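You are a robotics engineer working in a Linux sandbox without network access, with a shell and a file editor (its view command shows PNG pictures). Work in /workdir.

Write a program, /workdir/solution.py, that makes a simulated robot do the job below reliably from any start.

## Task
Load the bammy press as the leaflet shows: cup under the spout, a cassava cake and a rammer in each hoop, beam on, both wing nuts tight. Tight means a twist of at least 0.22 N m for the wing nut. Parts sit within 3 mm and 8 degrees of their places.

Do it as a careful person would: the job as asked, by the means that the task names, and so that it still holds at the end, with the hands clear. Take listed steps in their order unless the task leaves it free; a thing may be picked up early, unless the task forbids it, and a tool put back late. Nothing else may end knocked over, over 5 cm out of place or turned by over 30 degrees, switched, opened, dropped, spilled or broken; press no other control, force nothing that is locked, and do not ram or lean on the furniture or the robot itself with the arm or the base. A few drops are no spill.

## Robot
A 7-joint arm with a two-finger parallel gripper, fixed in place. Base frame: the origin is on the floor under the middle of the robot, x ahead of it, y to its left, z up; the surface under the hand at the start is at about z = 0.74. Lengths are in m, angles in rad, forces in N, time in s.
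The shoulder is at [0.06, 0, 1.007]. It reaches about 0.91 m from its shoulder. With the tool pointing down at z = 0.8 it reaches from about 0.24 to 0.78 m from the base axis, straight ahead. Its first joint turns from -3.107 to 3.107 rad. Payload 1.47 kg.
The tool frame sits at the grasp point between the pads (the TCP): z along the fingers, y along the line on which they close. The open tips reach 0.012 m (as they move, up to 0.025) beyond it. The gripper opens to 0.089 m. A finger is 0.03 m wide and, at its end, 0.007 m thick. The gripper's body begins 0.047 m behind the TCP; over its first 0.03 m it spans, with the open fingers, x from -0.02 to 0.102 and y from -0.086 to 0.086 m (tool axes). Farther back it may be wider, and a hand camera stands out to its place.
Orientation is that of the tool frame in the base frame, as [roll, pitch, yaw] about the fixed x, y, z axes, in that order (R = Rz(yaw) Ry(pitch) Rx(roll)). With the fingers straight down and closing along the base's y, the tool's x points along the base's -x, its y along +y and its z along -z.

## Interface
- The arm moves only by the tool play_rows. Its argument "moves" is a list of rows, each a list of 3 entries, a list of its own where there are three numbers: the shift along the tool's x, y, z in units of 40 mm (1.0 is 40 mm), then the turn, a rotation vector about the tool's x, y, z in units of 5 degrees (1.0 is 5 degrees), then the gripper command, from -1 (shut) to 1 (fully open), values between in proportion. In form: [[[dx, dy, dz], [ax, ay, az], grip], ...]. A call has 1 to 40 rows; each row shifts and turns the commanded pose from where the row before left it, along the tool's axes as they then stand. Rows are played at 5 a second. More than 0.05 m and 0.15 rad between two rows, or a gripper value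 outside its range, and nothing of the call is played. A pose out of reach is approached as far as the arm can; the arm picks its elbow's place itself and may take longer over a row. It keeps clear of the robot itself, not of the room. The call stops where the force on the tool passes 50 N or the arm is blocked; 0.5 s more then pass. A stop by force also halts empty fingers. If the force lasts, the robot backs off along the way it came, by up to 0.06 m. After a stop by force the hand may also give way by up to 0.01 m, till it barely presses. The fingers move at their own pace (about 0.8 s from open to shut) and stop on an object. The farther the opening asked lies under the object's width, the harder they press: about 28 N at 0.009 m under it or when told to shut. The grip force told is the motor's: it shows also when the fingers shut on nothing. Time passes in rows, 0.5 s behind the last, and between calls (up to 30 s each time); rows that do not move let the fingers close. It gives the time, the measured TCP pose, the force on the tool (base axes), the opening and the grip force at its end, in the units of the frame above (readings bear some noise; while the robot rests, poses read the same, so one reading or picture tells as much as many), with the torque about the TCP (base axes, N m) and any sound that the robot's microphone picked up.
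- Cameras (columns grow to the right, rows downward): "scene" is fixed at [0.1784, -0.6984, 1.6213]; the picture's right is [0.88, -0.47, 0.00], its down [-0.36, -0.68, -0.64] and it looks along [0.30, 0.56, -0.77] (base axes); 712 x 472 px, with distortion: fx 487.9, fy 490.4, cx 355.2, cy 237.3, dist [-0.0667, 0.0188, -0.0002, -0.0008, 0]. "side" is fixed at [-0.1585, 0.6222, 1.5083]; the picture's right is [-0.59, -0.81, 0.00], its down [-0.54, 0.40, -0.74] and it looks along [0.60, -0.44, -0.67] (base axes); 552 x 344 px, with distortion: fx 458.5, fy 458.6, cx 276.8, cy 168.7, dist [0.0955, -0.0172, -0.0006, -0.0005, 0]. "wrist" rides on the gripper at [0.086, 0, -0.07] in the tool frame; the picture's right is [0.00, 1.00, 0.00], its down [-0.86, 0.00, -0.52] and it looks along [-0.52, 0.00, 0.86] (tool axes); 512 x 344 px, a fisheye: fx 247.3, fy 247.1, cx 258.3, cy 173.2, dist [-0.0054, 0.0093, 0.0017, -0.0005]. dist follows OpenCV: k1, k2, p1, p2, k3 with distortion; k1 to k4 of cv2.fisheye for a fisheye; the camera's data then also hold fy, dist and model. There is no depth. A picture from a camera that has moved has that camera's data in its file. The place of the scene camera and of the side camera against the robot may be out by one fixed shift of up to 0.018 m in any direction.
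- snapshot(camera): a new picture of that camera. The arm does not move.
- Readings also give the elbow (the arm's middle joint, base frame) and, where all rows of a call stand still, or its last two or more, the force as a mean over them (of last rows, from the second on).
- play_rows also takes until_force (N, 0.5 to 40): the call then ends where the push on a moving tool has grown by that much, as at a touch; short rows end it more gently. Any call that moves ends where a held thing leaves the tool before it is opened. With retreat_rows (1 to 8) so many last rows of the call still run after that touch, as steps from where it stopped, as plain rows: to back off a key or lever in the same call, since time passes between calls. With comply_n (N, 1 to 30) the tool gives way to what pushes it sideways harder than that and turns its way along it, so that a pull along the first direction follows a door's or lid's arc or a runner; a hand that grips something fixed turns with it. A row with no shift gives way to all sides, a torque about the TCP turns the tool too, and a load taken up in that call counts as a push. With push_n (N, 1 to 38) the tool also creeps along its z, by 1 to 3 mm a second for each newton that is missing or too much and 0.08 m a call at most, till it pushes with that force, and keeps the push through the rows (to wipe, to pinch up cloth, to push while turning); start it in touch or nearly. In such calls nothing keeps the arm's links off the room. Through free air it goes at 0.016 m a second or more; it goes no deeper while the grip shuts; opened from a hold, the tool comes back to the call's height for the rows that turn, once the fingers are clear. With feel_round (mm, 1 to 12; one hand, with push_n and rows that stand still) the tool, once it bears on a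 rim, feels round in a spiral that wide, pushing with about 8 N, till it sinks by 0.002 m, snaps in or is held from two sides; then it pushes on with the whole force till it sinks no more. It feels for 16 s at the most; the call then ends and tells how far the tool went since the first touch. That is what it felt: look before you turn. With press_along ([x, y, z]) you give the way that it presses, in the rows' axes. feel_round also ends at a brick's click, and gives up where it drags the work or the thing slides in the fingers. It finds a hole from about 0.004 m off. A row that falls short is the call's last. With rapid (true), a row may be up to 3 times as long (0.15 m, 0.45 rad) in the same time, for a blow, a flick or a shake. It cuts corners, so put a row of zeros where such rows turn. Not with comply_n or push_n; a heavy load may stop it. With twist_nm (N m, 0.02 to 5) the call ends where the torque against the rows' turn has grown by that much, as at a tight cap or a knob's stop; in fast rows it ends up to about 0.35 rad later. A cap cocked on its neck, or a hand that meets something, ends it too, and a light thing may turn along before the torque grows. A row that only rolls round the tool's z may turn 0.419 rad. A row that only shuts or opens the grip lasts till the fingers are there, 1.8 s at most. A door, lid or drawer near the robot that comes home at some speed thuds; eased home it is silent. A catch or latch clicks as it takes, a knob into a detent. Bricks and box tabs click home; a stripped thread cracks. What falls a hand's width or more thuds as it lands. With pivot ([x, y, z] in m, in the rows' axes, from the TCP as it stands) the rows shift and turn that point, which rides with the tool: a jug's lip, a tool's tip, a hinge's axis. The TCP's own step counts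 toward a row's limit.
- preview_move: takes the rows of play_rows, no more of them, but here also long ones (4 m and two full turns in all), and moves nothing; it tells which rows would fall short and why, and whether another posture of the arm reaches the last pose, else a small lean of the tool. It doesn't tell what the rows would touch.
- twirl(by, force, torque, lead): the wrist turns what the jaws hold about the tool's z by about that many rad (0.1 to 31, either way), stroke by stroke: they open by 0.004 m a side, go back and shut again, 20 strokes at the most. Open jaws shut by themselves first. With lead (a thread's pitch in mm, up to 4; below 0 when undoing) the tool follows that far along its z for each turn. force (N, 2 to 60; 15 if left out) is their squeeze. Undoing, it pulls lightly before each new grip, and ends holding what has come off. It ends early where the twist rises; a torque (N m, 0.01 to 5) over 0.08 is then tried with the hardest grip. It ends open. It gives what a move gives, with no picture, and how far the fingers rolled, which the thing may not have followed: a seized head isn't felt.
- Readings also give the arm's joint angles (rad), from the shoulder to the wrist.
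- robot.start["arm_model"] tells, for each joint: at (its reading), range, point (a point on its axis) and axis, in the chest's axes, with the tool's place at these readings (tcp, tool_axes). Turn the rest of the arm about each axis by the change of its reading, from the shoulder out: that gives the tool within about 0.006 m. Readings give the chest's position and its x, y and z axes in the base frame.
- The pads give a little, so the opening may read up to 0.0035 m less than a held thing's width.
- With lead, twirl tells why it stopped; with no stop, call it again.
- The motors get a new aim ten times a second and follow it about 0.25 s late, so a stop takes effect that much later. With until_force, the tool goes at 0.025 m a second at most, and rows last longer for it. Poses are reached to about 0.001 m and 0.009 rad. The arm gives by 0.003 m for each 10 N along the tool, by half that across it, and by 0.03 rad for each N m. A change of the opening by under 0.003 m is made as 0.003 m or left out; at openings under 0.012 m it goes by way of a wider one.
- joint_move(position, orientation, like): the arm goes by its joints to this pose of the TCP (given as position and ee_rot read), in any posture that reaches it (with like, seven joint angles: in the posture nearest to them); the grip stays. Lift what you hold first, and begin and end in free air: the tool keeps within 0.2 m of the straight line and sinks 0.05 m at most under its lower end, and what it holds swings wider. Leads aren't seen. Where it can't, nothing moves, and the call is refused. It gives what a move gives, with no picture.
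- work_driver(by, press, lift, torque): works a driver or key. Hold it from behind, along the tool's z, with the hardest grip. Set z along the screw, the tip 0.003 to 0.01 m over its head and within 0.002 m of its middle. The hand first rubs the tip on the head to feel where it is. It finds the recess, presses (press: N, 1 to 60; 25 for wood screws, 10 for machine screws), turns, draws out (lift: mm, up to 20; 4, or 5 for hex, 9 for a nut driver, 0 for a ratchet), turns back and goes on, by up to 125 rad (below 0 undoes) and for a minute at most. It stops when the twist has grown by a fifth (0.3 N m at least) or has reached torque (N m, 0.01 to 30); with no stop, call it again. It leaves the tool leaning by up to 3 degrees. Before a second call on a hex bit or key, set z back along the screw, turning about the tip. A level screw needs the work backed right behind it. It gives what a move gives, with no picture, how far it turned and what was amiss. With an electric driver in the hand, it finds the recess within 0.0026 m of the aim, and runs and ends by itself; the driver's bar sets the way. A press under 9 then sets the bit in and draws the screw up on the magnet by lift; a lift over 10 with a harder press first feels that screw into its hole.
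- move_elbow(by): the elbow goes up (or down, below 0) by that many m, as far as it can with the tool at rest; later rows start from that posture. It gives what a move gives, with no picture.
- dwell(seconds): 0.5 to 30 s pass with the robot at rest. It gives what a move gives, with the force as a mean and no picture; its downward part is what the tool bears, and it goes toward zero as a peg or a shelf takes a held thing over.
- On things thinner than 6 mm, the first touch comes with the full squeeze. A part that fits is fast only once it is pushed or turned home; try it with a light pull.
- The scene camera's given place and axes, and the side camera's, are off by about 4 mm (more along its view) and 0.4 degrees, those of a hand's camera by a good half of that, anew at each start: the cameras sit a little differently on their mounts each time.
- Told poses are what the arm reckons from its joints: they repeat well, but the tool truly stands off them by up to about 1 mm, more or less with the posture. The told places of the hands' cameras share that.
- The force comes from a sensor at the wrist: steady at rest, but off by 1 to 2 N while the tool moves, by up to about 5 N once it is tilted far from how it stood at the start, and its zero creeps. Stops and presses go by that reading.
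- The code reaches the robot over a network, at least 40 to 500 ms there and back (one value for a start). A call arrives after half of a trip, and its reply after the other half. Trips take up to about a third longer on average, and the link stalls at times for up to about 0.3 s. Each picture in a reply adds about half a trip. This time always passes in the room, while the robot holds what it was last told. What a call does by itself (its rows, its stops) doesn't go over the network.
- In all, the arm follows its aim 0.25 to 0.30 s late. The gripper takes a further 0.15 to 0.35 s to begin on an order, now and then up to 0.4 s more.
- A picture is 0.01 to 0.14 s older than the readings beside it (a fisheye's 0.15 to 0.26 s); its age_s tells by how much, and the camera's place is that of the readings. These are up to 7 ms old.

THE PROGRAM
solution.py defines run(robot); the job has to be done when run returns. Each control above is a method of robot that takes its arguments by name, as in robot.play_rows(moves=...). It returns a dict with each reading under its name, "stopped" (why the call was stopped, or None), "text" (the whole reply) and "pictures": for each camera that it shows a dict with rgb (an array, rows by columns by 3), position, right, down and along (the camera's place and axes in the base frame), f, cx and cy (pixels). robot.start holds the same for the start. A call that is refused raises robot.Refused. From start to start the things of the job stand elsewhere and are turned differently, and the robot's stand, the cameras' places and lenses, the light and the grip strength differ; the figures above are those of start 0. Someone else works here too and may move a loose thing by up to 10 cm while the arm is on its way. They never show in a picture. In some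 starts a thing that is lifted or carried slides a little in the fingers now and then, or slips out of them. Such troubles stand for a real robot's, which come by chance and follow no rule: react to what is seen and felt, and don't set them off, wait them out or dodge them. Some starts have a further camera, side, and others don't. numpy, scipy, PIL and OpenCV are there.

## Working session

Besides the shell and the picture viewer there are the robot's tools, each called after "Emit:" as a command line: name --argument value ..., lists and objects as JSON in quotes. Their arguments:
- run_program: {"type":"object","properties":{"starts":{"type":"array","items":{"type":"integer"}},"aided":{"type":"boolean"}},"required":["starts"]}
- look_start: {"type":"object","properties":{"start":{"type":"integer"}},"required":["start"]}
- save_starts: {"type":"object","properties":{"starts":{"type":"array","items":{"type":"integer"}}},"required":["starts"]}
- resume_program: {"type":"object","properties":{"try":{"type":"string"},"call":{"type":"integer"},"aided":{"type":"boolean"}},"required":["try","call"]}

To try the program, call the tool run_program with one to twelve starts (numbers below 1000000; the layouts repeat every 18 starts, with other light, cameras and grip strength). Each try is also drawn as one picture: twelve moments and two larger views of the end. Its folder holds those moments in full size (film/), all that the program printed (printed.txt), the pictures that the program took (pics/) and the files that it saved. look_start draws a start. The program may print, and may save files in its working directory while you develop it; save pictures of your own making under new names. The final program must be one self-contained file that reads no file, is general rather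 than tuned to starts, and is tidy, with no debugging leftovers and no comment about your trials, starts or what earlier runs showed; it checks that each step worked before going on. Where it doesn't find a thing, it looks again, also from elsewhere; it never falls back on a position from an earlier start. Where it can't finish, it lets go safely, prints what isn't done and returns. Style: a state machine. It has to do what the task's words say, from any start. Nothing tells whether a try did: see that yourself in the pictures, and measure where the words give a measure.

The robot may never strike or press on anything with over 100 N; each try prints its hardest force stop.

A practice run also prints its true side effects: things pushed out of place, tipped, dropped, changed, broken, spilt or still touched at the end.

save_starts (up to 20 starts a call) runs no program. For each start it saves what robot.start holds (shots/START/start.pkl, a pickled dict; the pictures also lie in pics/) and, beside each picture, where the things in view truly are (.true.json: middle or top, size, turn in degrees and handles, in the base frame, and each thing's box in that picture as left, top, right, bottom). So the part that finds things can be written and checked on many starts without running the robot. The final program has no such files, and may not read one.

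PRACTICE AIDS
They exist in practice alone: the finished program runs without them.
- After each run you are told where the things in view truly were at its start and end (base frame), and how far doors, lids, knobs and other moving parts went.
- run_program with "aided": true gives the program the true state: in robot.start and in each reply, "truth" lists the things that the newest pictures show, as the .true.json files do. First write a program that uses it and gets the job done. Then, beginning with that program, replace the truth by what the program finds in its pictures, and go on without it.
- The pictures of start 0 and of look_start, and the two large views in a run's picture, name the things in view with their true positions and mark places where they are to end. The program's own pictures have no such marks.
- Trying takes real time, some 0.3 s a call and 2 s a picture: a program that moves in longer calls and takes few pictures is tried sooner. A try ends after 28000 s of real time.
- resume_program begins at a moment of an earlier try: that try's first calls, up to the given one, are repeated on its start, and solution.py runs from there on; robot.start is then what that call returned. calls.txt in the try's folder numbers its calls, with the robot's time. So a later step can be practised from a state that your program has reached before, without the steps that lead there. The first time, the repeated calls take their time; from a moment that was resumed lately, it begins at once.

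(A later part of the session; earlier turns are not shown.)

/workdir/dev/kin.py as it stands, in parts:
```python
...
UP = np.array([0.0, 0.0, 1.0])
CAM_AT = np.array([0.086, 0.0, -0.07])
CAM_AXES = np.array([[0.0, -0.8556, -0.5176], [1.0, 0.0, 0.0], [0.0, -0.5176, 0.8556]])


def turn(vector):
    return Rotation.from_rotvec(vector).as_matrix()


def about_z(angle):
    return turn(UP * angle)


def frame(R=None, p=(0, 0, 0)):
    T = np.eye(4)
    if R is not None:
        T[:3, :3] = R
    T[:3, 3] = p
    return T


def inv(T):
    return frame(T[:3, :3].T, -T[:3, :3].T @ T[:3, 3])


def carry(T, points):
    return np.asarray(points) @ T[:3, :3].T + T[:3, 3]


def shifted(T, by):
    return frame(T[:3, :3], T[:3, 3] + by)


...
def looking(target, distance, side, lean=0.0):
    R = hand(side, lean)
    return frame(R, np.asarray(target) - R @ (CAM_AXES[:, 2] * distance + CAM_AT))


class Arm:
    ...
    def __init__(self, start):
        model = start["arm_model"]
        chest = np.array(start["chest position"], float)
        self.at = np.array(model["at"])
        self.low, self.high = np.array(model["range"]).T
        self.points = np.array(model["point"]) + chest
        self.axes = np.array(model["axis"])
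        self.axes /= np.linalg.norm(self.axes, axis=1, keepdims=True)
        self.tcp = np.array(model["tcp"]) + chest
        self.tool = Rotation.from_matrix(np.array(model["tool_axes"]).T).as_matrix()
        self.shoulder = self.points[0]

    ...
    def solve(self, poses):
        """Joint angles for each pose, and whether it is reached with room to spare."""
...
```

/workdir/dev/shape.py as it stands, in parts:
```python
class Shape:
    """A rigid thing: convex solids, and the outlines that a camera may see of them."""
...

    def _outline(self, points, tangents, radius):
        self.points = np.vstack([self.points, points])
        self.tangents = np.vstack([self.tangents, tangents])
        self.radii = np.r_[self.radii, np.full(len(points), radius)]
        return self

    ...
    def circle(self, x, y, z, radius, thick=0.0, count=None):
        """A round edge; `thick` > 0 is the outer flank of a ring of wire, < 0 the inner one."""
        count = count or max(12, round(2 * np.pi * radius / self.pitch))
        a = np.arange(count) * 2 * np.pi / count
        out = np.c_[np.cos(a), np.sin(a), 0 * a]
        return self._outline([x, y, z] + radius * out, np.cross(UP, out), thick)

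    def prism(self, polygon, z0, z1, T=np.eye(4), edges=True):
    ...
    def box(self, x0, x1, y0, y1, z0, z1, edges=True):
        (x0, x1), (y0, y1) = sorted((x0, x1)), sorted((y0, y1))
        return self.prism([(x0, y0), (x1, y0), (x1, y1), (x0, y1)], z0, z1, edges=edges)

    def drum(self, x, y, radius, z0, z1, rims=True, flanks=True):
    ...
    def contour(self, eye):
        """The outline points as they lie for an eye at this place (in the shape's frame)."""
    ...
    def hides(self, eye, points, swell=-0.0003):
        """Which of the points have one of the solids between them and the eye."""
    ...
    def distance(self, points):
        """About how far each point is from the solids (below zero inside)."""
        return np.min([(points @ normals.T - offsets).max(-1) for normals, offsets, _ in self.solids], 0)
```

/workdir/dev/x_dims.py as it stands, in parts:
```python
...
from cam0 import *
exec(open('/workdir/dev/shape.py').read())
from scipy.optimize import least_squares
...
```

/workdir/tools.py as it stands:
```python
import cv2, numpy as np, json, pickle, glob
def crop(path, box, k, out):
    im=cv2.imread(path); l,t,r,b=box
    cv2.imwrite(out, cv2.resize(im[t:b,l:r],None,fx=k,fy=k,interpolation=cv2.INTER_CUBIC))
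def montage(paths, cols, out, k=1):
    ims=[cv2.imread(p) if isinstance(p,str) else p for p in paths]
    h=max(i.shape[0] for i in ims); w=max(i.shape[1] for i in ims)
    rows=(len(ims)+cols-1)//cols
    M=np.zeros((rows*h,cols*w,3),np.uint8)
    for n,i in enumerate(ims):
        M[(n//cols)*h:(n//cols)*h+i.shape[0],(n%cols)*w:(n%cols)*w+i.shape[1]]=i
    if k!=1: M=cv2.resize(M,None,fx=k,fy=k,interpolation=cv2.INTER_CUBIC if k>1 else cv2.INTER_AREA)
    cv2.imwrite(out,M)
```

View /workdir/v/a.png

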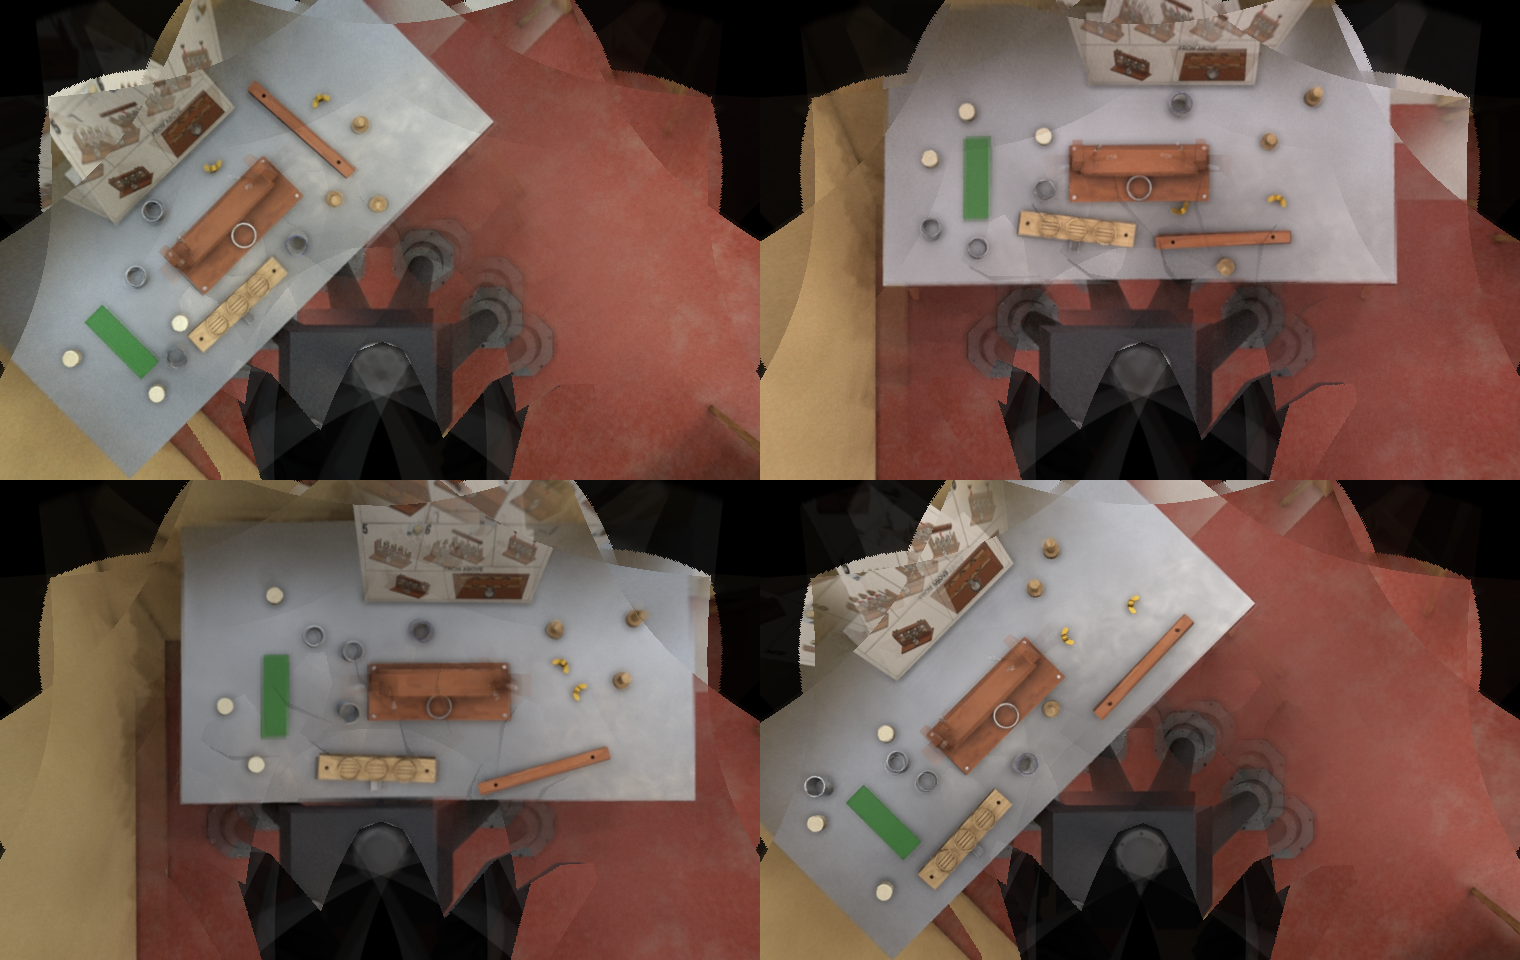

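```bash
cd /workdir/dev && cat > models.py <<'E'


def fingertip(width):
    """How far the fingertips stand beyond the TCP at this opening."""
    return math.sqrt(0.055 ** 2 - (width / 2 - 0.009) ** 2) - 0.030


@lru_cache(maxsize=64)
def hand_shape(width):
    shape, tip, half = Shape(0.008), fingertip(width), width / 2
    across = frame(turn([0, np.pi / 2, 0]))
    for s in (-1, 1):
        shape.box(-0.015, 0.015, s * half, s * (half + 0.007), tip - 0.018, tip)
        shape.box(-0.015, 0.015, s * half, s * (half + 0.016), tip - 0.040, tip - 0.018)
        link = [(0.036 - tip, half + 0.004), (0.034 - tip, half + 0.020), (0.042 - tip, half + 0.032),
                (0.072, max(0.062, half + 0.046)), (0.10, 0.06), (0.075, 0.008)]
        shape.prism([(back, s * out) for back, out in link[::s]], -0.018, 0.018, across)
    shape.box(-0.029, 0.029, -0.056, 0.056, -0.075, -0.047).box(-0.04, 0.04, -0.056, 0.056, -0.13, -0.075)
    shape.box(0.03, 0.105, -0.018, 0.018, -0.125, -0.059).box(-0.062, -0.035, -0.022, 0.022, -0.155, -0.093)
    return shape.drum(0, 0, 0.046, -0.27, -0.13)


def press_shape():
    shape = Shape(0.012)
    shape.box(-0.1746, 0.1746, -0.0996, 0.0448, 0.001, 0.0113).box(-0.1496, 0.1496, -0.0296, 0.0296, 0.0113, 0.0571)
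    for s in (-1, 1):
        shape.box(s * 0.1509, s * 0.1675, -0.0195, 0.0195, 0.0113, 0.1282)
        shape.drum(s * ROD_X, 0, 0.0039, 0.0571, ROD_TOP, rims=False).circle(s * ROD_X, 0, ROD_TOP, 0.0039)
        shape.circle(s * 0.1634, -0.0882, 0.0123, 0.0042).circle(s * 0.1634, 0.0339, 0.0123, 0.0042)
    return shape.circle(0, RING_Y, 0.016, 0.0294, 0.002, 32).circle(0, RING_Y, 0.016, 0.0294, -0.002, 32)


def leaflet_shape():
    side = frame(np.array([[0.0, 0, 1], [1, 0, 0], [0, 1, 0]]))
    return Shape(0.015).prism([(0, 0), (0.19, 0), (0.125, 0.265)], -0.21, 0.21, side)


def board_shape():
    shape = Shape(0.008).box(-0.1446, 0.1446, -0.0286, 0.0286, 0.0004, 0.0137)
    for x in SEATS:
        shape.circle(x, 0, 0.0187, 0.0255, count=24).circle(x, 0, 0.0187, 0.0287, count=24)
    for s in (-1, 1):
        shape.circle(s * ROD_X, 0, 0.0137, 0.0048, count=20)
    return shape.box(-0.011, 0.011, -0.058, -0.029, 0.004, 0.014)


def beam_shape():
    shape = Shape(0.008).box(-0.1676, 0.1676, -0.0146, 0.0146, 0.0004, 0.0197)
    return shape.circle(-ROD_X, 0, 0.0197, 0.0048, count=24).circle(ROD_X, 0, 0.0197, 0.0048, count=24)


def tube_shape(radius, height, wire):
    shape = Shape().drum(0, 0, radius, 0, height - 2 * wire, rims=False).circle(0, 0, 0, radius)
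    return shape.circle(0, 0, height - wire, radius - wire, wire).circle(0, 0, height - wire, radius - wire, -wire)


def cake_shape():
    shape = Shape(0.003).drum(0, 0, 0.0205, 0.0028, 0.0172)
    return shape.drum(0, 0, 0.017, 0, 0.02, rims=False, flanks=False)


def rammer_shape():
    return Shape().drum(0, 0, 0.0204, 0.0004, 0.0096).drum(0, 0, 0.0118, 0.0096, 0.0345)


def nut_shape():
    shape = Shape(0.0025).drum(0, 0, 0.0093, 0, 0.012).circle(0, 0, 0, 0.0048).circle(0, 0, 0.012, 0.004)
    wing = np.array([(8, 2), (17, 6), (23, 15.2), (22, 22.2), (15, 22.6), (8, 12)]) / 1000
    for s in (-1, 1):
        shape.prism(wing, -0.0022, 0.0022, frame(np.array([[s, 0, 0], [0, 0, -s], [0, 1, 0]])))
    return shape


def lattice(xs, ys, zs):
    return np.stack(np.meshgrid(xs, ys, zs), -1).reshape(-1, 3).astype(float)


def around(radius, zs):
    return np.array([(radius * np.cos(a), radius * np.sin(a), z) for a in np.arange(6) * np.pi / 3 for z in zs])


@dataclass(frozen=True, eq=False)
class Kind:
    name: str
    shape: Shape
    tint: tuple         # log(R/G) and log(G/B) against the table, then their spreads
    skin: np.ndarray    # points that show this tint
    height: float
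    rests: tuple = (0,)  # tilts (degrees) at which it can lie still
    order: int = 0      # how often it repeats in a turn about its axis; 0 if it is round


ROD_X, ROD_TOP, RING_Y, SEATS = 0.125, 0.159, -0.064, (0.0, -0.07, 0.07)
PLATE_TOP, BED_TOP, BOARD_TOP, POST_TOP = 0.012, 0.058, 0.072, 0.129
TEAK, PINE, CREAM = (0.41, 0.33, 0.09, 0.11), (0.175, 0.30, 0.06, 0.09), (0.045, 0.15, 0.05, 0.06)
BRASS, STEEL = (0.18, 0.75, 0.12, 0.27), (0.0, -0.02, 0.12, 0.17)
PRESS = Kind("press", press_shape(), TEAK, lattice(np.linspace(-0.165, 0.165, 6), (-0.09, -0.03, 0.035), [0.011]), 0.16, order=1)
LEAFLET = Kind("leaflet", leaflet_shape(), (0.05, 0.1, 0.1, 0.12), lattice((-0.2, 0, 0.2), [0.003], [0.006]), 0.265, order=1)
BOARD = Kind("drain board", board_shape(), PINE, lattice(np.linspace(-0.138, 0.138, 6), (-0.022, 0.022), [0.013]), 0.019, order=1)
BEAM = Kind("beam", beam_shape(), TEAK, lattice(np.linspace(-0.16, 0.16, 6), (-0.008, 0.008), [0.012]), 0.02, order=2)
CUP = Kind("cup", tube_shape(0.0251, 0.0403, 0.0013), STEEL, around(0.022, [0.03]), 0.04, (0, 90, 180))
HOOP = Kind("hoop", tube_shape(0.0245, 0.0358, 0.0014), STEEL, around(0.022, [0.028]), 0.036, (0, 90))
CAKE = Kind("cake", cake_shape(), CREAM, around(0.014, [0.012]), 0.02, (0, 90))
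RAMMER = Kind("rammer", rammer_shape(), PINE, np.vstack([around(0.015, [0.006]), around(0.005, [0.028])]), 0.036, (0, 108, 180))
NUT = Kind("wing nut", nut_shape(), BRASS, np.vstack([lattice((-0.017, 0.017), [0], (0.012, 0.017)), lattice((-0.007, 0.007), [0], [0.006])]),
           0.023, (0, 90, 124), 2)


@dataclass(eq=False)
class Thing:
    kind: Kind
    pose: np.ndarray
    score: float = 0.0

    @property
    def middle(self):
        return carry(self.pose, UP * self.kind.height / 2)

    @property
    def tilt(self):
        return math.acos(np.clip(self.pose[2, 2], -1, 1))
E
cat > vision.py <<'E'


class Camera:
    """What is learnt about the wrist camera: how it sits on its mount, and how it renders grey."""

    def __init__(self):
        self.mount, self.grey = np.eye(4), np.zeros(3, np.float32)


def log_colours(rgb):
    logs = np.log(cv2.GaussianBlur(rgb.astype(np.float32), (0, 0), 0.9) + 4)
    return np.stack([logs[..., 0] - logs[..., 1], logs[..., 1] - logs[..., 2], logs[..., 1]], -1)


def edge_field(image):
    """Edge strength (saturating at 1) times the cosine and sine of twice the edge's normal angle."""
    gx, gy = (cv2.Sobel(image, cv2.CV_32F, *order) / 8 for order in ((1, 0), (0, 1)))
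    field = np.stack([(gx * gx - gy * gy).sum(2), 2 * (gx * gy).sum(2)], -1)
    return field / (np.linalg.norm(field, axis=2, keepdims=True) + 40)


def sample(grid, uv):
    u = np.clip(np.rint(uv[..., 0]), 0, grid.shape[1] - 1).astype(int)
    v = np.clip(np.rint(uv[..., 1]), 0, grid.shape[0] - 1).astype(int)
    return grid[v, u]


class View:
    """One picture of the wrist camera."""

    def __init__(self, picture, width, camera):
        self.picture, self.camera = picture, camera
        axes = np.c_[picture["right"], picture["down"], picture["along"]]
        self.told = frame(Rotation.from_matrix(axes).as_matrix(), picture["position"])
        self.tool = self.told @ inv(CAMERA)
        self.image = cv2.GaussianBlur(picture["rgb"].astype(np.float32), (0, 0), 0.6)
        self.colours = log_colours(picture["rgb"])
        self.free = self._free_of_hand(width)
        self.cache = {}

    @property
    def pose(self):
        return self.told @ self.camera.mount

    @property
    def eye(self):
        return self.pose[:3, 3]

    def project(self, points):
        p, k = self.picture, self.picture["dist"]
        local = carry(inv(self.pose), points)
        radius = np.hypot(local[..., 0], local[..., 1]) + 1e-12
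        angle = np.minimum(np.arctan2(radius, local[..., 2]), 1.5)
        a2 = angle * angle
        scale = angle * (1 + a2 * (k[0] + a2 * (k[1] + a2 * (k[2] + a2 * k[3])))) / radius
        return local[..., :2] * scale[..., None] * [p["f"], p["fy"]] + [p["cx"], p["cy"]]

    def _free_of_hand(self, width):
        p = self.picture
        v, u = np.indices(self.image.shape[:2])
        blocked = (np.hypot(u - p["cx"], v - p["cy"]) > 1.02 * p["f"]).astype(np.uint8)
        for _, _, corners in hand_shape(round(width, 3)).solids[:7]:
            between = (corners[:, None] + corners[None]).reshape(-1, 3) / 2
            uv = self.project(carry(self.tool, between))
            cv2.fillConvexPoly(blocked, cv2.convexHull(np.rint(uv).astype(np.int32)), 1)
        blocked[[0, -1]], blocked[:, [0, -1]] = 1, 1
        return cv2.dilate(blocked, np.ones((7, 7), np.uint8)) == 0

    def likeness(self, tint):
        if tint not in self.cache:
            off = ((self.colours - self.camera.grey)[..., :2] - tint[:2]) / tint[2:]
            self.cache[tint] = np.exp(-0.25 * (off ** 2).sum(2) ** 2 / 2).astype(np.float32)
        return self.cache[tint]

    def edges(self, zoom):
        """The edge field of the picture shrunk by `zoom`, at full size."""
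        if zoom not in self.cache:
            small = cv2.resize(self.image, None, fx=1 / zoom, fy=1 / zoom, interpolation=cv2.INTER_AREA)
            self.cache[zoom] = cv2.resize(cv2.GaussianBlur(edge_field(small), (0, 0), 0.6), self.image.shape[1::-1])
        return self.cache[zoom]

    def shows(self, points, screens=()):
        shown = sample(self.free, self.project(points))
        for thing in screens:
            back = inv(thing.pose)
            shown[shown] = ~thing.kind.shape.hides(carry(back, self.eye), carry(back, points[shown]), 0.0005)
        return shown

    def outline(self, shape, pose, screens=()):
        """The outline points in sight, their pixels, and the outline's normals in the picture."""
        eye = carry(inv(pose), self.eye)
        points = shape.contour(eye)
        keep = ~shape.hides(eye, points)
        points, tangents = carry(pose, points[keep]), shape.tangents[keep] @ pose[:3, :3].T
        keep = self.shows(points, screens)
        uv = self.project(points[keep])
        along = self.project(points[keep] + 1e-4 * tangents[keep]) - uv
        along /= np.linalg.norm(along, axis=1, keepdims=True) + 1e-12
        return points[keep], uv, along[:, ::-1] * [1, -1]

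    def nearest_edges(self, uv, normals, reach):
        """For each outline pixel: how far along its normal the best edge lies, and how much to trust it."""
        steps = np.arange(-reach - 1.5, reach + 1.51, 0.5)
        profile = 0
        for aside in (-1.2, 0, 1.2):
            at = uv[:, None] + steps[:, None] * normals[:, None] + aside * (normals[:, ::-1] * [1, -1])[:, None]
            profile = profile + cv2.remap(self.image, at.astype(np.float32), None, cv2.INTER_CUBIC) / 3
        slope = np.linalg.norm(profile[:, 2:] - profile[:, :-2], axis=2)
        before, here, after, steps = slope[:, :-2], slope[:, 1:-1], slope[:, 2:], steps[2:-2]
        merit = np.where((here >= before) & (here > after), here, 0) * np.exp(-(steps / reach) ** 2)
        best = np.arange(len(uv)), merit.argmax(1)
        offset = steps[best[1]] + 0.25 * (before - after)[best] / np.minimum((before - 2 * here + after)[best], -1e-6)
        return offset, np.clip((here[best] - 3) / 18, 0, 1) * (merit[best] > 0)


def twist(x):
    return frame(turn(x[3:]), x[:3])


def fit(views, thing, slack, screens=(), reaches=(3, 2, 1.5, 1.5), axes=np.eye(3), calibrate=False):
    """Move a thing's outline onto the edges. `slack` is the spread allowed in shift and turn along `axes`."""
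    camera, pose, middle = views[0].camera, thing.pose, thing.middle
    slack = np.r_[slack, np.array([0.004] * 3 + [0.007] * 3) * calibrate] + 1e-9
    pivot, x, mount = frame(axes, middle), np.zeros(12), camera.mount
    for reach in reaches:
        rows, offsets, trust = [], [], []
        for view in views:
            points, uv, normals = view.outline(thing.kind.shape, pose, screens)
            if len(points) == 0:
                continue
            pull = np.stack([((view.project(points + 1e-5 * e) - uv) * normals).sum(1) for e in np.eye(3)], 1) / 1e-5
            lens = view.pose[:3, :3]
            rows.append(np.hstack([pull @ axes, np.cross(points - middle, pull) @ axes,
                                   -pull @ lens, -np.cross(points - view.eye, pull) @ lens]))
            found = view.nearest_edges(uv, normals, reach)
            offsets.append(found[0])
            trust.append(found[1])
        if not rows:
            break
        J, offsets, trust, step = np.vstack(rows) * slack, np.concatenate(offsets), np.concatenate(trust), np.zeros(12)
        for i in range(8):
            weight = trust / (1 + ((offsets - J @ step) / max(0.6, reach * 0.7 ** i)) ** 2) ** 2
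            step = np.linalg.solve(J.T @ (J * weight[:, None]) + np.eye(12), J.T @ (weight * offsets) - x / slack)
        x += step * slack
        pose = pivot @ twist(x[:6]) @ inv(pivot) @ thing.pose
        if calibrate:
            camera.mount = mount @ twist(x[6:])
    found = Thing(thing.kind, pose)
    found.score = float(edge_scores(views, thing.kind, pose, np.zeros((1, 3)), screens, 0)[0]
                        * colour_scores(views, thing.kind, pose, np.zeros((1, 3)), screens)[0])
    return found


def nearness(view, points):
    return (0.3 / np.linalg.norm(points - view.eye, axis=-1)) ** 3


def colour_scores(views, kind, pose, shifts, screens=()):
    """For each shift of the pose: how well the pictures show the kind's tint there (0 to 1)."""
    skin, total, weights = carry(pose, kind.skin), 0.0, 1e-6
    for view in views:
        points = skin + shifts[:, None]
        weight = view.shows(points.reshape(-1, 3), screens).reshape(points.shape[:2]) * nearness(view, points[:, :1])
        total = total + (weight * sample(view.likeness(kind.tint), view.project(points))).sum(1)
        weights = weights + weight.sum(1)
    return total / weights


def edge_scores(views, kind, pose, shifts, screens=(), blur=0.0016):
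    """For each small shift of the pose: how well edges follow the outline (up to 1), forgiving about `blur`."""
    total, weights, whole = np.zeros(len(shifts)), 1e-9, 0.0
    for view in views:
        points, _, normals = view.outline(kind.shape, pose, screens)
        if len(points) == 0:
            continue
        weight = nearness(view, points.mean(0))
        zoom = max(1.0, round(2 * blur * view.picture["f"] / np.linalg.norm(points.mean(0) - view.eye)) / 2)
        wanted = np.c_[normals[:, 0] ** 2 - normals[:, 1] ** 2, 2 * normals[:, 0] * normals[:, 1]]
        total += weight * (sample(view.edges(zoom), view.project(points + shifts[:, None])) * wanted).sum((1, 2))
        weights += weight * len(points)
        whole = max(whole, weight * 0.25 * len(kind.shape.points))
    return total / max(weights, whole)


def resting(kind, R, spot):
    """The pose, turned by R, with the middle over `spot` and the lowest corner at its height."""
    middle = R @ UP * kind.height / 2
    low = min((corners @ R[2]).min() for _, _, corners in kind.shape.solids)
    return frame(R, np.asarray(spot) - [middle[0], middle[1], low if abs(low) > 0.0012 else 0])


def rest_turns(kind, tilts):
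    turns = []
    for tilt in tilts:
        upright = tilt % 180 == 0
        span = 2 * np.pi / kind.order if upright and kind.order else 2 * np.pi
        step = min(0.3, 0.008 / np.abs(kind.shape.points).max())
        count = 1 if upright and not kind.order else math.ceil(span / max(step, 0.07))
        turns += [about_z(span * i / count) @ turn([np.radians(tilt), 0, 0]) for i in range(count)]
    return turns


def sweep(views, kind, spots, turns, screens=(), most=5):
    """The best places among `spots` for a thing of this kind, in any of these orientations."""
    views = [v for v in views if v.shows(spots[::7]).any()]
    lifted = spots + UP * min(kind.height, 0.02) / 2
    likely = np.zeros(len(spots), bool)
    for view in views:
        uv = view.project(lifted)
        reach = int(0.012 * view.picture["f"] / (view.eye[2] - spots[0, 2])) * 2 + 1
        busy = cv2.blur(np.linalg.norm(view.edges(1.0), axis=2), (2 * reach, 2 * reach))
        tinted = cv2.blur(view.likeness(kind.tint), (reach, reach))
        likely |= sample(view.free, uv) & (sample(tinted, uv) > 0.2) & ((sample(busy, uv) > 0.15) | (kind is PRESS))
    spots = spots[likely]
    if len(spots) == 0:
        return []
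    poses = [resting(kind, R, np.zeros(3)) for R in turns]
    colour = np.array([colour_scores(views, kind, pose, spots) for pose in poses])
    colour[colour < max(0.35, 0.8 * colour.max() if kind.shape.size > 0.1 else 0)] = 0
    tiles = np.unique(np.floor(spots[:, :2] / 0.04), axis=0, return_inverse=True)[1].ravel()
    scores = np.zeros(colour.shape)
    for i, pose in enumerate(poses):
        for tile in np.unique(tiles[colour[i] > 0]):
            members = np.flatnonzero((tiles == tile) & (colour[i] > 0))
            centre = spots[members].mean(0)
            near = sorted((v for v in views if v.shows(centre[None] + UP * 0.02, screens)[0]), key=lambda v: -nearness(v, centre))
            scores[i, members] = colour[i, members] * edge_scores(near[:3], kind, shifted(pose, centre), spots[members] - centre)
    found = []
    while len(found) < most and scores.max() > 0.12:
        i, j = np.unravel_index(scores.argmax(), scores.shape)
        found.append(Thing(kind, shifted(poses[i], spots[j]), scores[i, j]))
        scores[:, np.linalg.norm(spots - spots[j], axis=1) < 0.016] = 0
    return found
E
cat > head.py <<'E'
"""Loads the bammy press: cup, drain board, hoops, cakes, rammers, beam and both wing nuts."""
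import math
from dataclasses import dataclass
from enum import Enum, auto
from functools import lru_cache

import cv2
import numpy as np
from scipy.spatial.transform import Rotation

E
python - <<'E'
s=open('kin.py').read()
s=s[s.index('UP = '):]
s=s.replace("""CAM_AT = np.array([0.086, 0.0, -0.07])
CAM_AXES = np.array([[0.0, -0.8556, -0.5176], [1.0, 0.0, 0.0], [0.0, -0.5176, 0.8556]])
""","""CAMERA = np.array([[0.0, -0.85561, -0.51762, 0.086], [1, 0, 0, 0], [0, -0.51762, 0.85561, -0.07], [0, 0, 0, 1]])
""").replace("R @ (CAM_AXES[:, 2] * distance + CAM_AT)","R @ (CAMERA[:3, 2] * distance + CAMERA[:3, 3])")
open('geom.py','w').write(s)
s=open('shape.py').read()
s=s.replace("""    def _outline(self""","""    @property
    def size(self):
        return np.linalg.norm(self.points, axis=1).max()

    def _outline(self""")
open('shape.py','w').write(s)
E
cat > lib.py <<'E'
import sys,os,pickle,time; sys.path.insert(0,'/workdir')
from tools import montage
for _m in ('head','geom','shape','models','vision','world','plan'):
    if os.path.exists(f'/workdir/dev/{_m}.py'): exec(compile(open(f'/workdir/dev/{_m}.py').read(),_m+'.py','exec'))
np.set_printoptions(suppress=True,linewidth=170,precision=4)
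def load(s,run='014'):
    L=pickle.load(open(f'/workdir/runs/{run}_start{s}/log.pkl','rb')); T={}
    for l in L:
        for t in l['truth'] or []: T[(t['name'],tuple(t['centre']))]=t
    return [l for l in L if l['cam']=='wrist'],list(T.values())
def draw(view,things,k=1,pad=None,screens=(),mask=False):
    im=view.picture['rgb'][:,:,::-1].copy()
    if mask: im[cv2.morphologyEx(view.free.astype(np.uint8),cv2.MORPH_GRADIENT,np.ones((2,2),np.uint8))>0]=(255,0,255)
    uv=np.vstack([np.zeros((0,2))]+[view.outline(t.kind.shape,t.pose,[s for s in screens if s is not t])[1] for t in things]); l=t=0
    if pad is not None and len(uv):
        l,t=np.maximum(uv.min(0).astype(int)-pad,0); r,b=uv.max(0).astype(int)+pad; im=im[t:b,l:r]
    im=cv2.resize(im,None,fx=k,fy=k,interpolation=cv2.INTER_CUBIC)
    for u in uv: cv2.circle(im,tuple(np.round((u-[l,t]+0.5)*k-0.5).astype(int).tolist()),1 if k>3 else 0,(0,255,0),-1)
    return im
E
python - <<'E'
from lib import *
import json
p=json.load(open('/workdir/start0/pics/000_wrist.json')); 
cam=Camera(); xp=pickle.load(open('press.pkl','rb')); cam.mount=twist([xp[k] for k in('mx','my','mz','ra','rb','rc')])
ims=[]; seen=set()
for run in ('006','007','010'):
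    for l in load(0,run)[0]:
        w=round(l['r']['width']/0.015)
        if w not in seen: seen.add(w); ims.append(draw(View(l['pic'],l['r']['width'],cam),[],mask=True)[150:])
montage(ims,2,'../v/a.png',1.4); print(fingertip(0.0889),fingertip(0.0044))
E
```

```text
0.012051129592437822 0.024578017552857302
```

View /workdir/v/a.png

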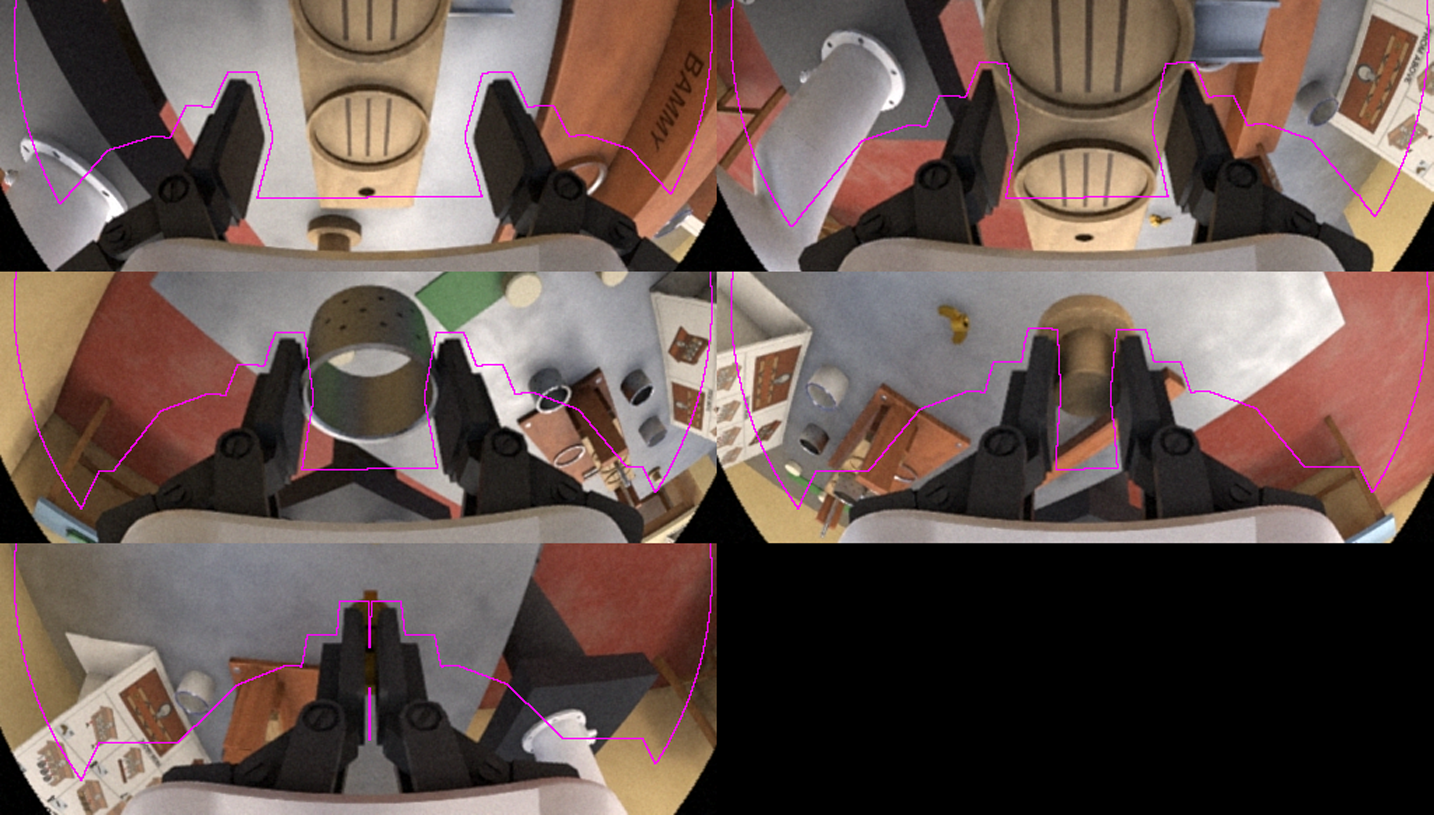

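```bash
cd /workdir/dev && python - <<'E'
from lib import *
cam=Camera(); xp=pickle.load(open('press.pkl','rb')); cam.mount=twist([xp[k] for k in('mx','my','mz','ra','rb','rc')])
ims=[]
for run,i in (('014',4),('006',None),('010',0)):
    L=load(0,run)[0]; l=L[i] if i is not None else [l for l in L if abs(l['r']['width']-0.049)<0.002][0]
    v=View(l['pic'],l['r']['width'],cam); res=0.00025
    Y,Z=np.meshgrid(np.arange(-0.01,0.11,res),np.arange(-0.09,0.03,res)); uv=v.project(carry(v.tool,np.stack([0*Y+0.015,Y,Z],-1))).astype(np.float32)
    im=cv2.remap((255*(l['pic']['rgb'][:,:,::-1]/255)**0.55).astype(np.uint8),uv,None,cv2.INTER_CUBIC); w=l['r']['width']; print(w)
    for y in np.arange(0,0.06,0.01):
        for z in np.arange(0,0.11,0.01): cv2.circle(im,(int((w/2+y+0.01)/res),int((fingertip(w)-z+0.09)/res)),2,(0,255,0),-1)
    ims.append(im)
montage(ims,3,'../v/a.png')
E
```

```text
0.0889
0.0489
0.0044
```

View /workdir/v/a.png

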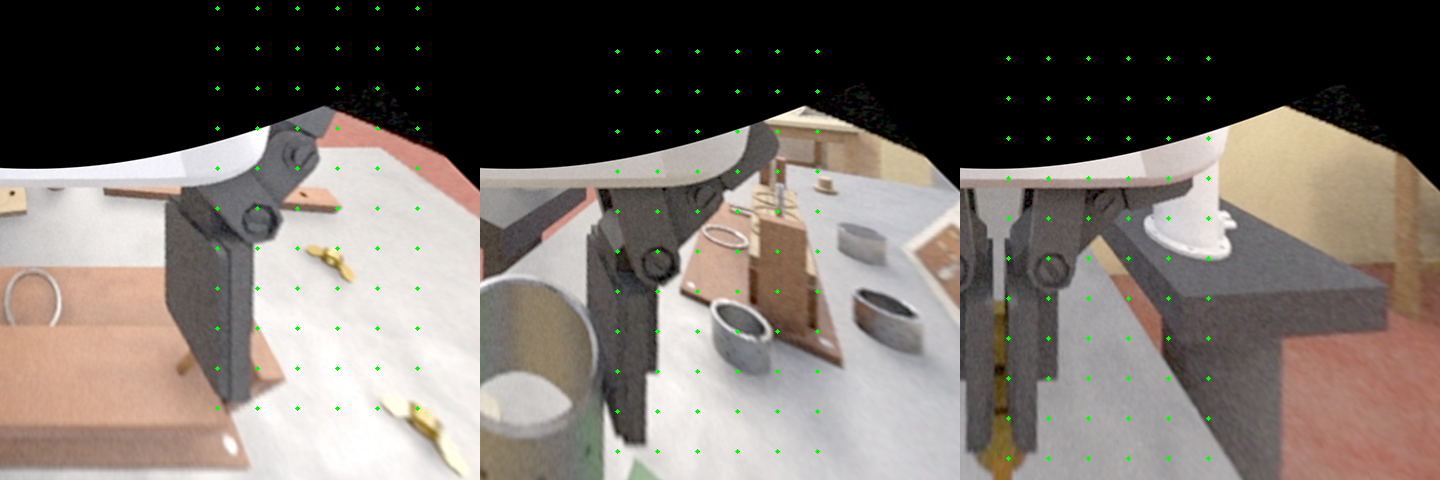

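```bash
cd /workdir/dev && python - <<'E'
s=open('models.py').read()
a=s.index("        shape.box(-0.015, 0.015, s * half, s * (half + 0.016)"); b=s.index("    shape.box(0.03, 0.105")
s=s[:a]+"""        shape.box(-0.015, 0.015, s * half, s * (half + 0.014), tip - 0.040, tip - 0.018)
        link = [(0.037, 0.002), (0.037, 0.018), (0.058, 0.047), (0.10, 0.05), (0.10, 0.002)]
        shape.prism([(back - tip, s * (half + out)) for back, out in link[::s]], -0.016, 0.016, across)
    shape.box(-0.021, 0.021, -0.056, 0.056, -0.077, -0.047).box(-0.04, 0.04, -0.056, 0.056, -0.13, -0.077)
"""+s[b:]
open('models.py','w').write(s)
E
cat > world.py <<'E'


class TableMap:
    """The table from above, pieced together from the survey: where it is, and where it is bare."""

    STEP = 0.004

    def __init__(self, views, height):
        x, y = np.meshgrid(np.arange(-0.3, 1.05, self.STEP), np.arange(-1.0, 1.0, self.STEP))
        self.grid = np.stack([x, y, np.full(x.shape, height)], -1)
        colours, best = np.zeros(self.grid.shape), np.zeros(x.shape)
        for view in views:
            uv = view.project(self.grid)
            weight = sample(view.free, uv) * nearness(view, self.grid)
            colours[weight > best] = sample(view.colours, uv)[weight > best]
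            best = np.maximum(best, weight)
        seen, grey = best > 0.08, np.array([0.0, 0.0, 5.0])
        for spread in (0.2, 0.1, 0.1):
            bare = seen & (np.linalg.norm(colours[..., :2] - grey[:2], axis=2) < spread) & (colours[..., 2] > grey[2] - 0.55)
            grey = np.median(colours[bare], 0)
        self.grey = grey.astype(np.float32)
        _, labels, sizes, _ = cv2.connectedComponentsWithStats(cv2.morphologyEx(bare.astype(np.uint8), cv2.MORPH_OPEN, np.ones((7, 7))))
        top = cv2.convexHull(cv2.findNonZero((labels == 1 + sizes[1:, 4].argmax()).astype(np.uint8)))
        self.table = cv2.dilate(cv2.fillConvexPoly(np.zeros(x.shape, np.uint8), top, 1), np.ones((9, 9))) > 0
        green = seen & (colours[..., 0] - grey[0] < -0.2)
        self.room = cv2.distanceTransform((self.table & ~green).astype(np.uint8), cv2.DIST_L2, 3) * self.STEP

    def spots(self, near=None, radius=None):
        spots = self.grid[self.table]
        return spots if near is None else spots[np.linalg.norm(spots[:, :2] - near[:2], axis=1) < radius]


def sharpen(views, thing, slack, screens=()):
    """Bring a rough find onto the edges: by a fine local search, then by fitting."""
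    shifts = lattice(np.arange(-4, 5) * 0.001, np.arange(-4, 5) * 0.001, [0])
    scores = edge_scores(views, thing.kind, thing.pose, shifts, screens, 0.0008)
    reaches = (8, 6, 4, 3, 2, 1.5) if thing.kind.shape.size > 0.1 else (3, 2, 1.5, 1.5)
    return fit(views, Thing(thing.kind, shifted(thing.pose, shifts[scores.argmax()])), slack, screens, reaches)


FLAT = (0.01, 0.01, 0, 0, 0, 0.2)
E
cat > x_det.py <<'E'
from lib import *
for s in map(int,sys.argv[1:]):
    L,T=load(s); cam=Camera(); t0=time.time(); V=[View(l['pic'],0.089,cam) for l in L[1:]]
    M=TableMap(V,0.74); cam.grey=M.grey; spots=M.spots(); print('start',s,len(spots),'%.1fs'%(time.time()-t0)); found=[]; press=[]
    for kind,n in ((PRESS,1),(BOARD,1),(BEAM,1),(CUP,1),(HOOP,3),(CAKE,3),(RAMMER,3),(NUT,2)):
        t0=time.time(); sp=spots
        if kind.shape.size>0.1: sp=M.grid[::2,::2][M.table[::2,::2]]
        if press: sp=sp[press[0].kind.shape.distance(carry(inv(press[0].pose),sp+UP*0.005))>0.01]
        F=sweep(V,kind,sp,rest_turns(kind,(90,) if kind is NUT else (0,)),press,most=n+3); t1=time.time()
        out=[]
        for f in F:
            near=sorted((v for v in V if v.shows(f.middle[None],press)[0]),key=lambda v:-nearness(v,f.middle))[:4]
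            if not near: continue
            g=sharpen(near,f,FLAT,press)
            e,nm=min((np.linalg.norm(np.array(t['centre'][:2])-g.middle[:2]),t['name'].split()[-1]) for t in T)
            out.append((g.score,'%.2f/%.2f%s'%(f.score,g.score,' %s %.1f'%(nm,e*1000) if e<0.02 else ''),g))
        out.sort(key=lambda o:-o[0]); found+=[o[2] for o in out[:n]]
        print('  %-7s %.1fs+%.1fs'%(kind.name[-7:],t1-t0,time.time()-t1),' | '.join(o[1] for o in out))
        if kind is PRESS: press=[out[0][2]]
    montage([draw(V[i],found,1.5,screens=press) for i in (2,4)],2,'../v/a.png')
E
python x_det.py 1 3
```

```text
start 1 62373 0.3s
  press   7.5s+0.4s 0.31/0.52 | 0.18/0.52 | 0.16/0.52 | 0.16/0.19
  n board 4.3s+0.2s 0.36/0.62 board 15.7 | 0.24/0.25 | 0.19/0.24 | 0.19/0.21
  beam    1.4s+0.1s 0.48/0.87 beam 1.9 | 0.53/0.86 beam 1.9 | 0.45/0.45 | 0.41/0.41
  cup     3.3s+0.1s 0.70/0.72 cup 1.7 | 0.58/0.61 hoop 1.9 | 0.47/0.52 hoop 1.3 | 0.48/0.44 cake 7.7
  hoop    3.2s+0.2s 0.67/0.65 cup 2.9 | 0.58/0.63 hoop 1.8 | 0.46/0.55 hoop 1.4 | 0.45/0.52 hoop 1.2 | 0.52/0.48 cake 6.5 | 0.47/0.44 cake 6.7
  cake    1.1s+0.2s 0.18/0.83 cake 1.7 | 0.79/0.83 cake 1.7 | 0.75/0.79 cake 1.3 | 0.78/0.78 cake 2.3 | 0.19/0.34 cake 11.7 | 0.18/0.21 cup 1.2
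  rammer  0.6s+0.1s 0.73/0.72 rammer 1.0 | 0.64/0.69 rammer 1.0 | 0.65/0.68 rammer 1.0 | 0.26/0.27 | 0.24/0.25 | 0.26/0.22
  ing nut 4.4s+0.1s 0.48/0.50 nut 0.3 | 0.44/0.48 nut 0.7
start 3 56873 0.4s
  press   7.9s+0.4s 0.17/0.53 | 0.32/0.53 | 0.15/0.53 | 0.19/0.53
  n board 3.3s+0.4s 0.18/0.54 board 13.6 | 0.40/0.54 board 13.6 | 0.16/0.52 board 12.9 | 0.21/0.22
  beam    1.9s+0.3s 0.51/0.80 beam 2.8 | 0.40/0.54 beam 11.7 | 0.39/0.51 | 0.38/0.42
  cup     3.5s+0.1s 0.56/0.58 cup 5.4 | 0.55/0.53 hoop 2.3 | 0.53/0.52 hoop 2.5 | 0.44/0.44 hoop 2.8
  hoop    3.3s+0.2s 0.54/0.57 hoop 3.3 | 0.58/0.56 hoop 2.7 | 0.52/0.52 cup 2.7 | 0.46/0.47 hoop 4.2 | 0.49/0.41 cake 6.6 | 0.37/0.32 cake 14.8
  cake    0.9s+0.2s 0.72/0.73 cake 3.8 | 0.22/0.70 cake 5.2 | 0.64/0.69 cake 4.2 | 0.21/0.68 cake 4.0 | 0.56/0.59 cake 2.8 | 0.15/0.13
  rammer  0.6s+0.2s 0.63/0.67 rammer 3.8 | 0.55/0.58 rammer 3.9 | 0.57/0.58 rammer 4.2 | 0.24/0.23 | 0.23/0.19 | 0.19/0.16
  ing nut 4.4s+0.1s 0.36/0.44 nut 3.7 | 0.34/0.37 nut 2.9 | 0.15/0.07
```

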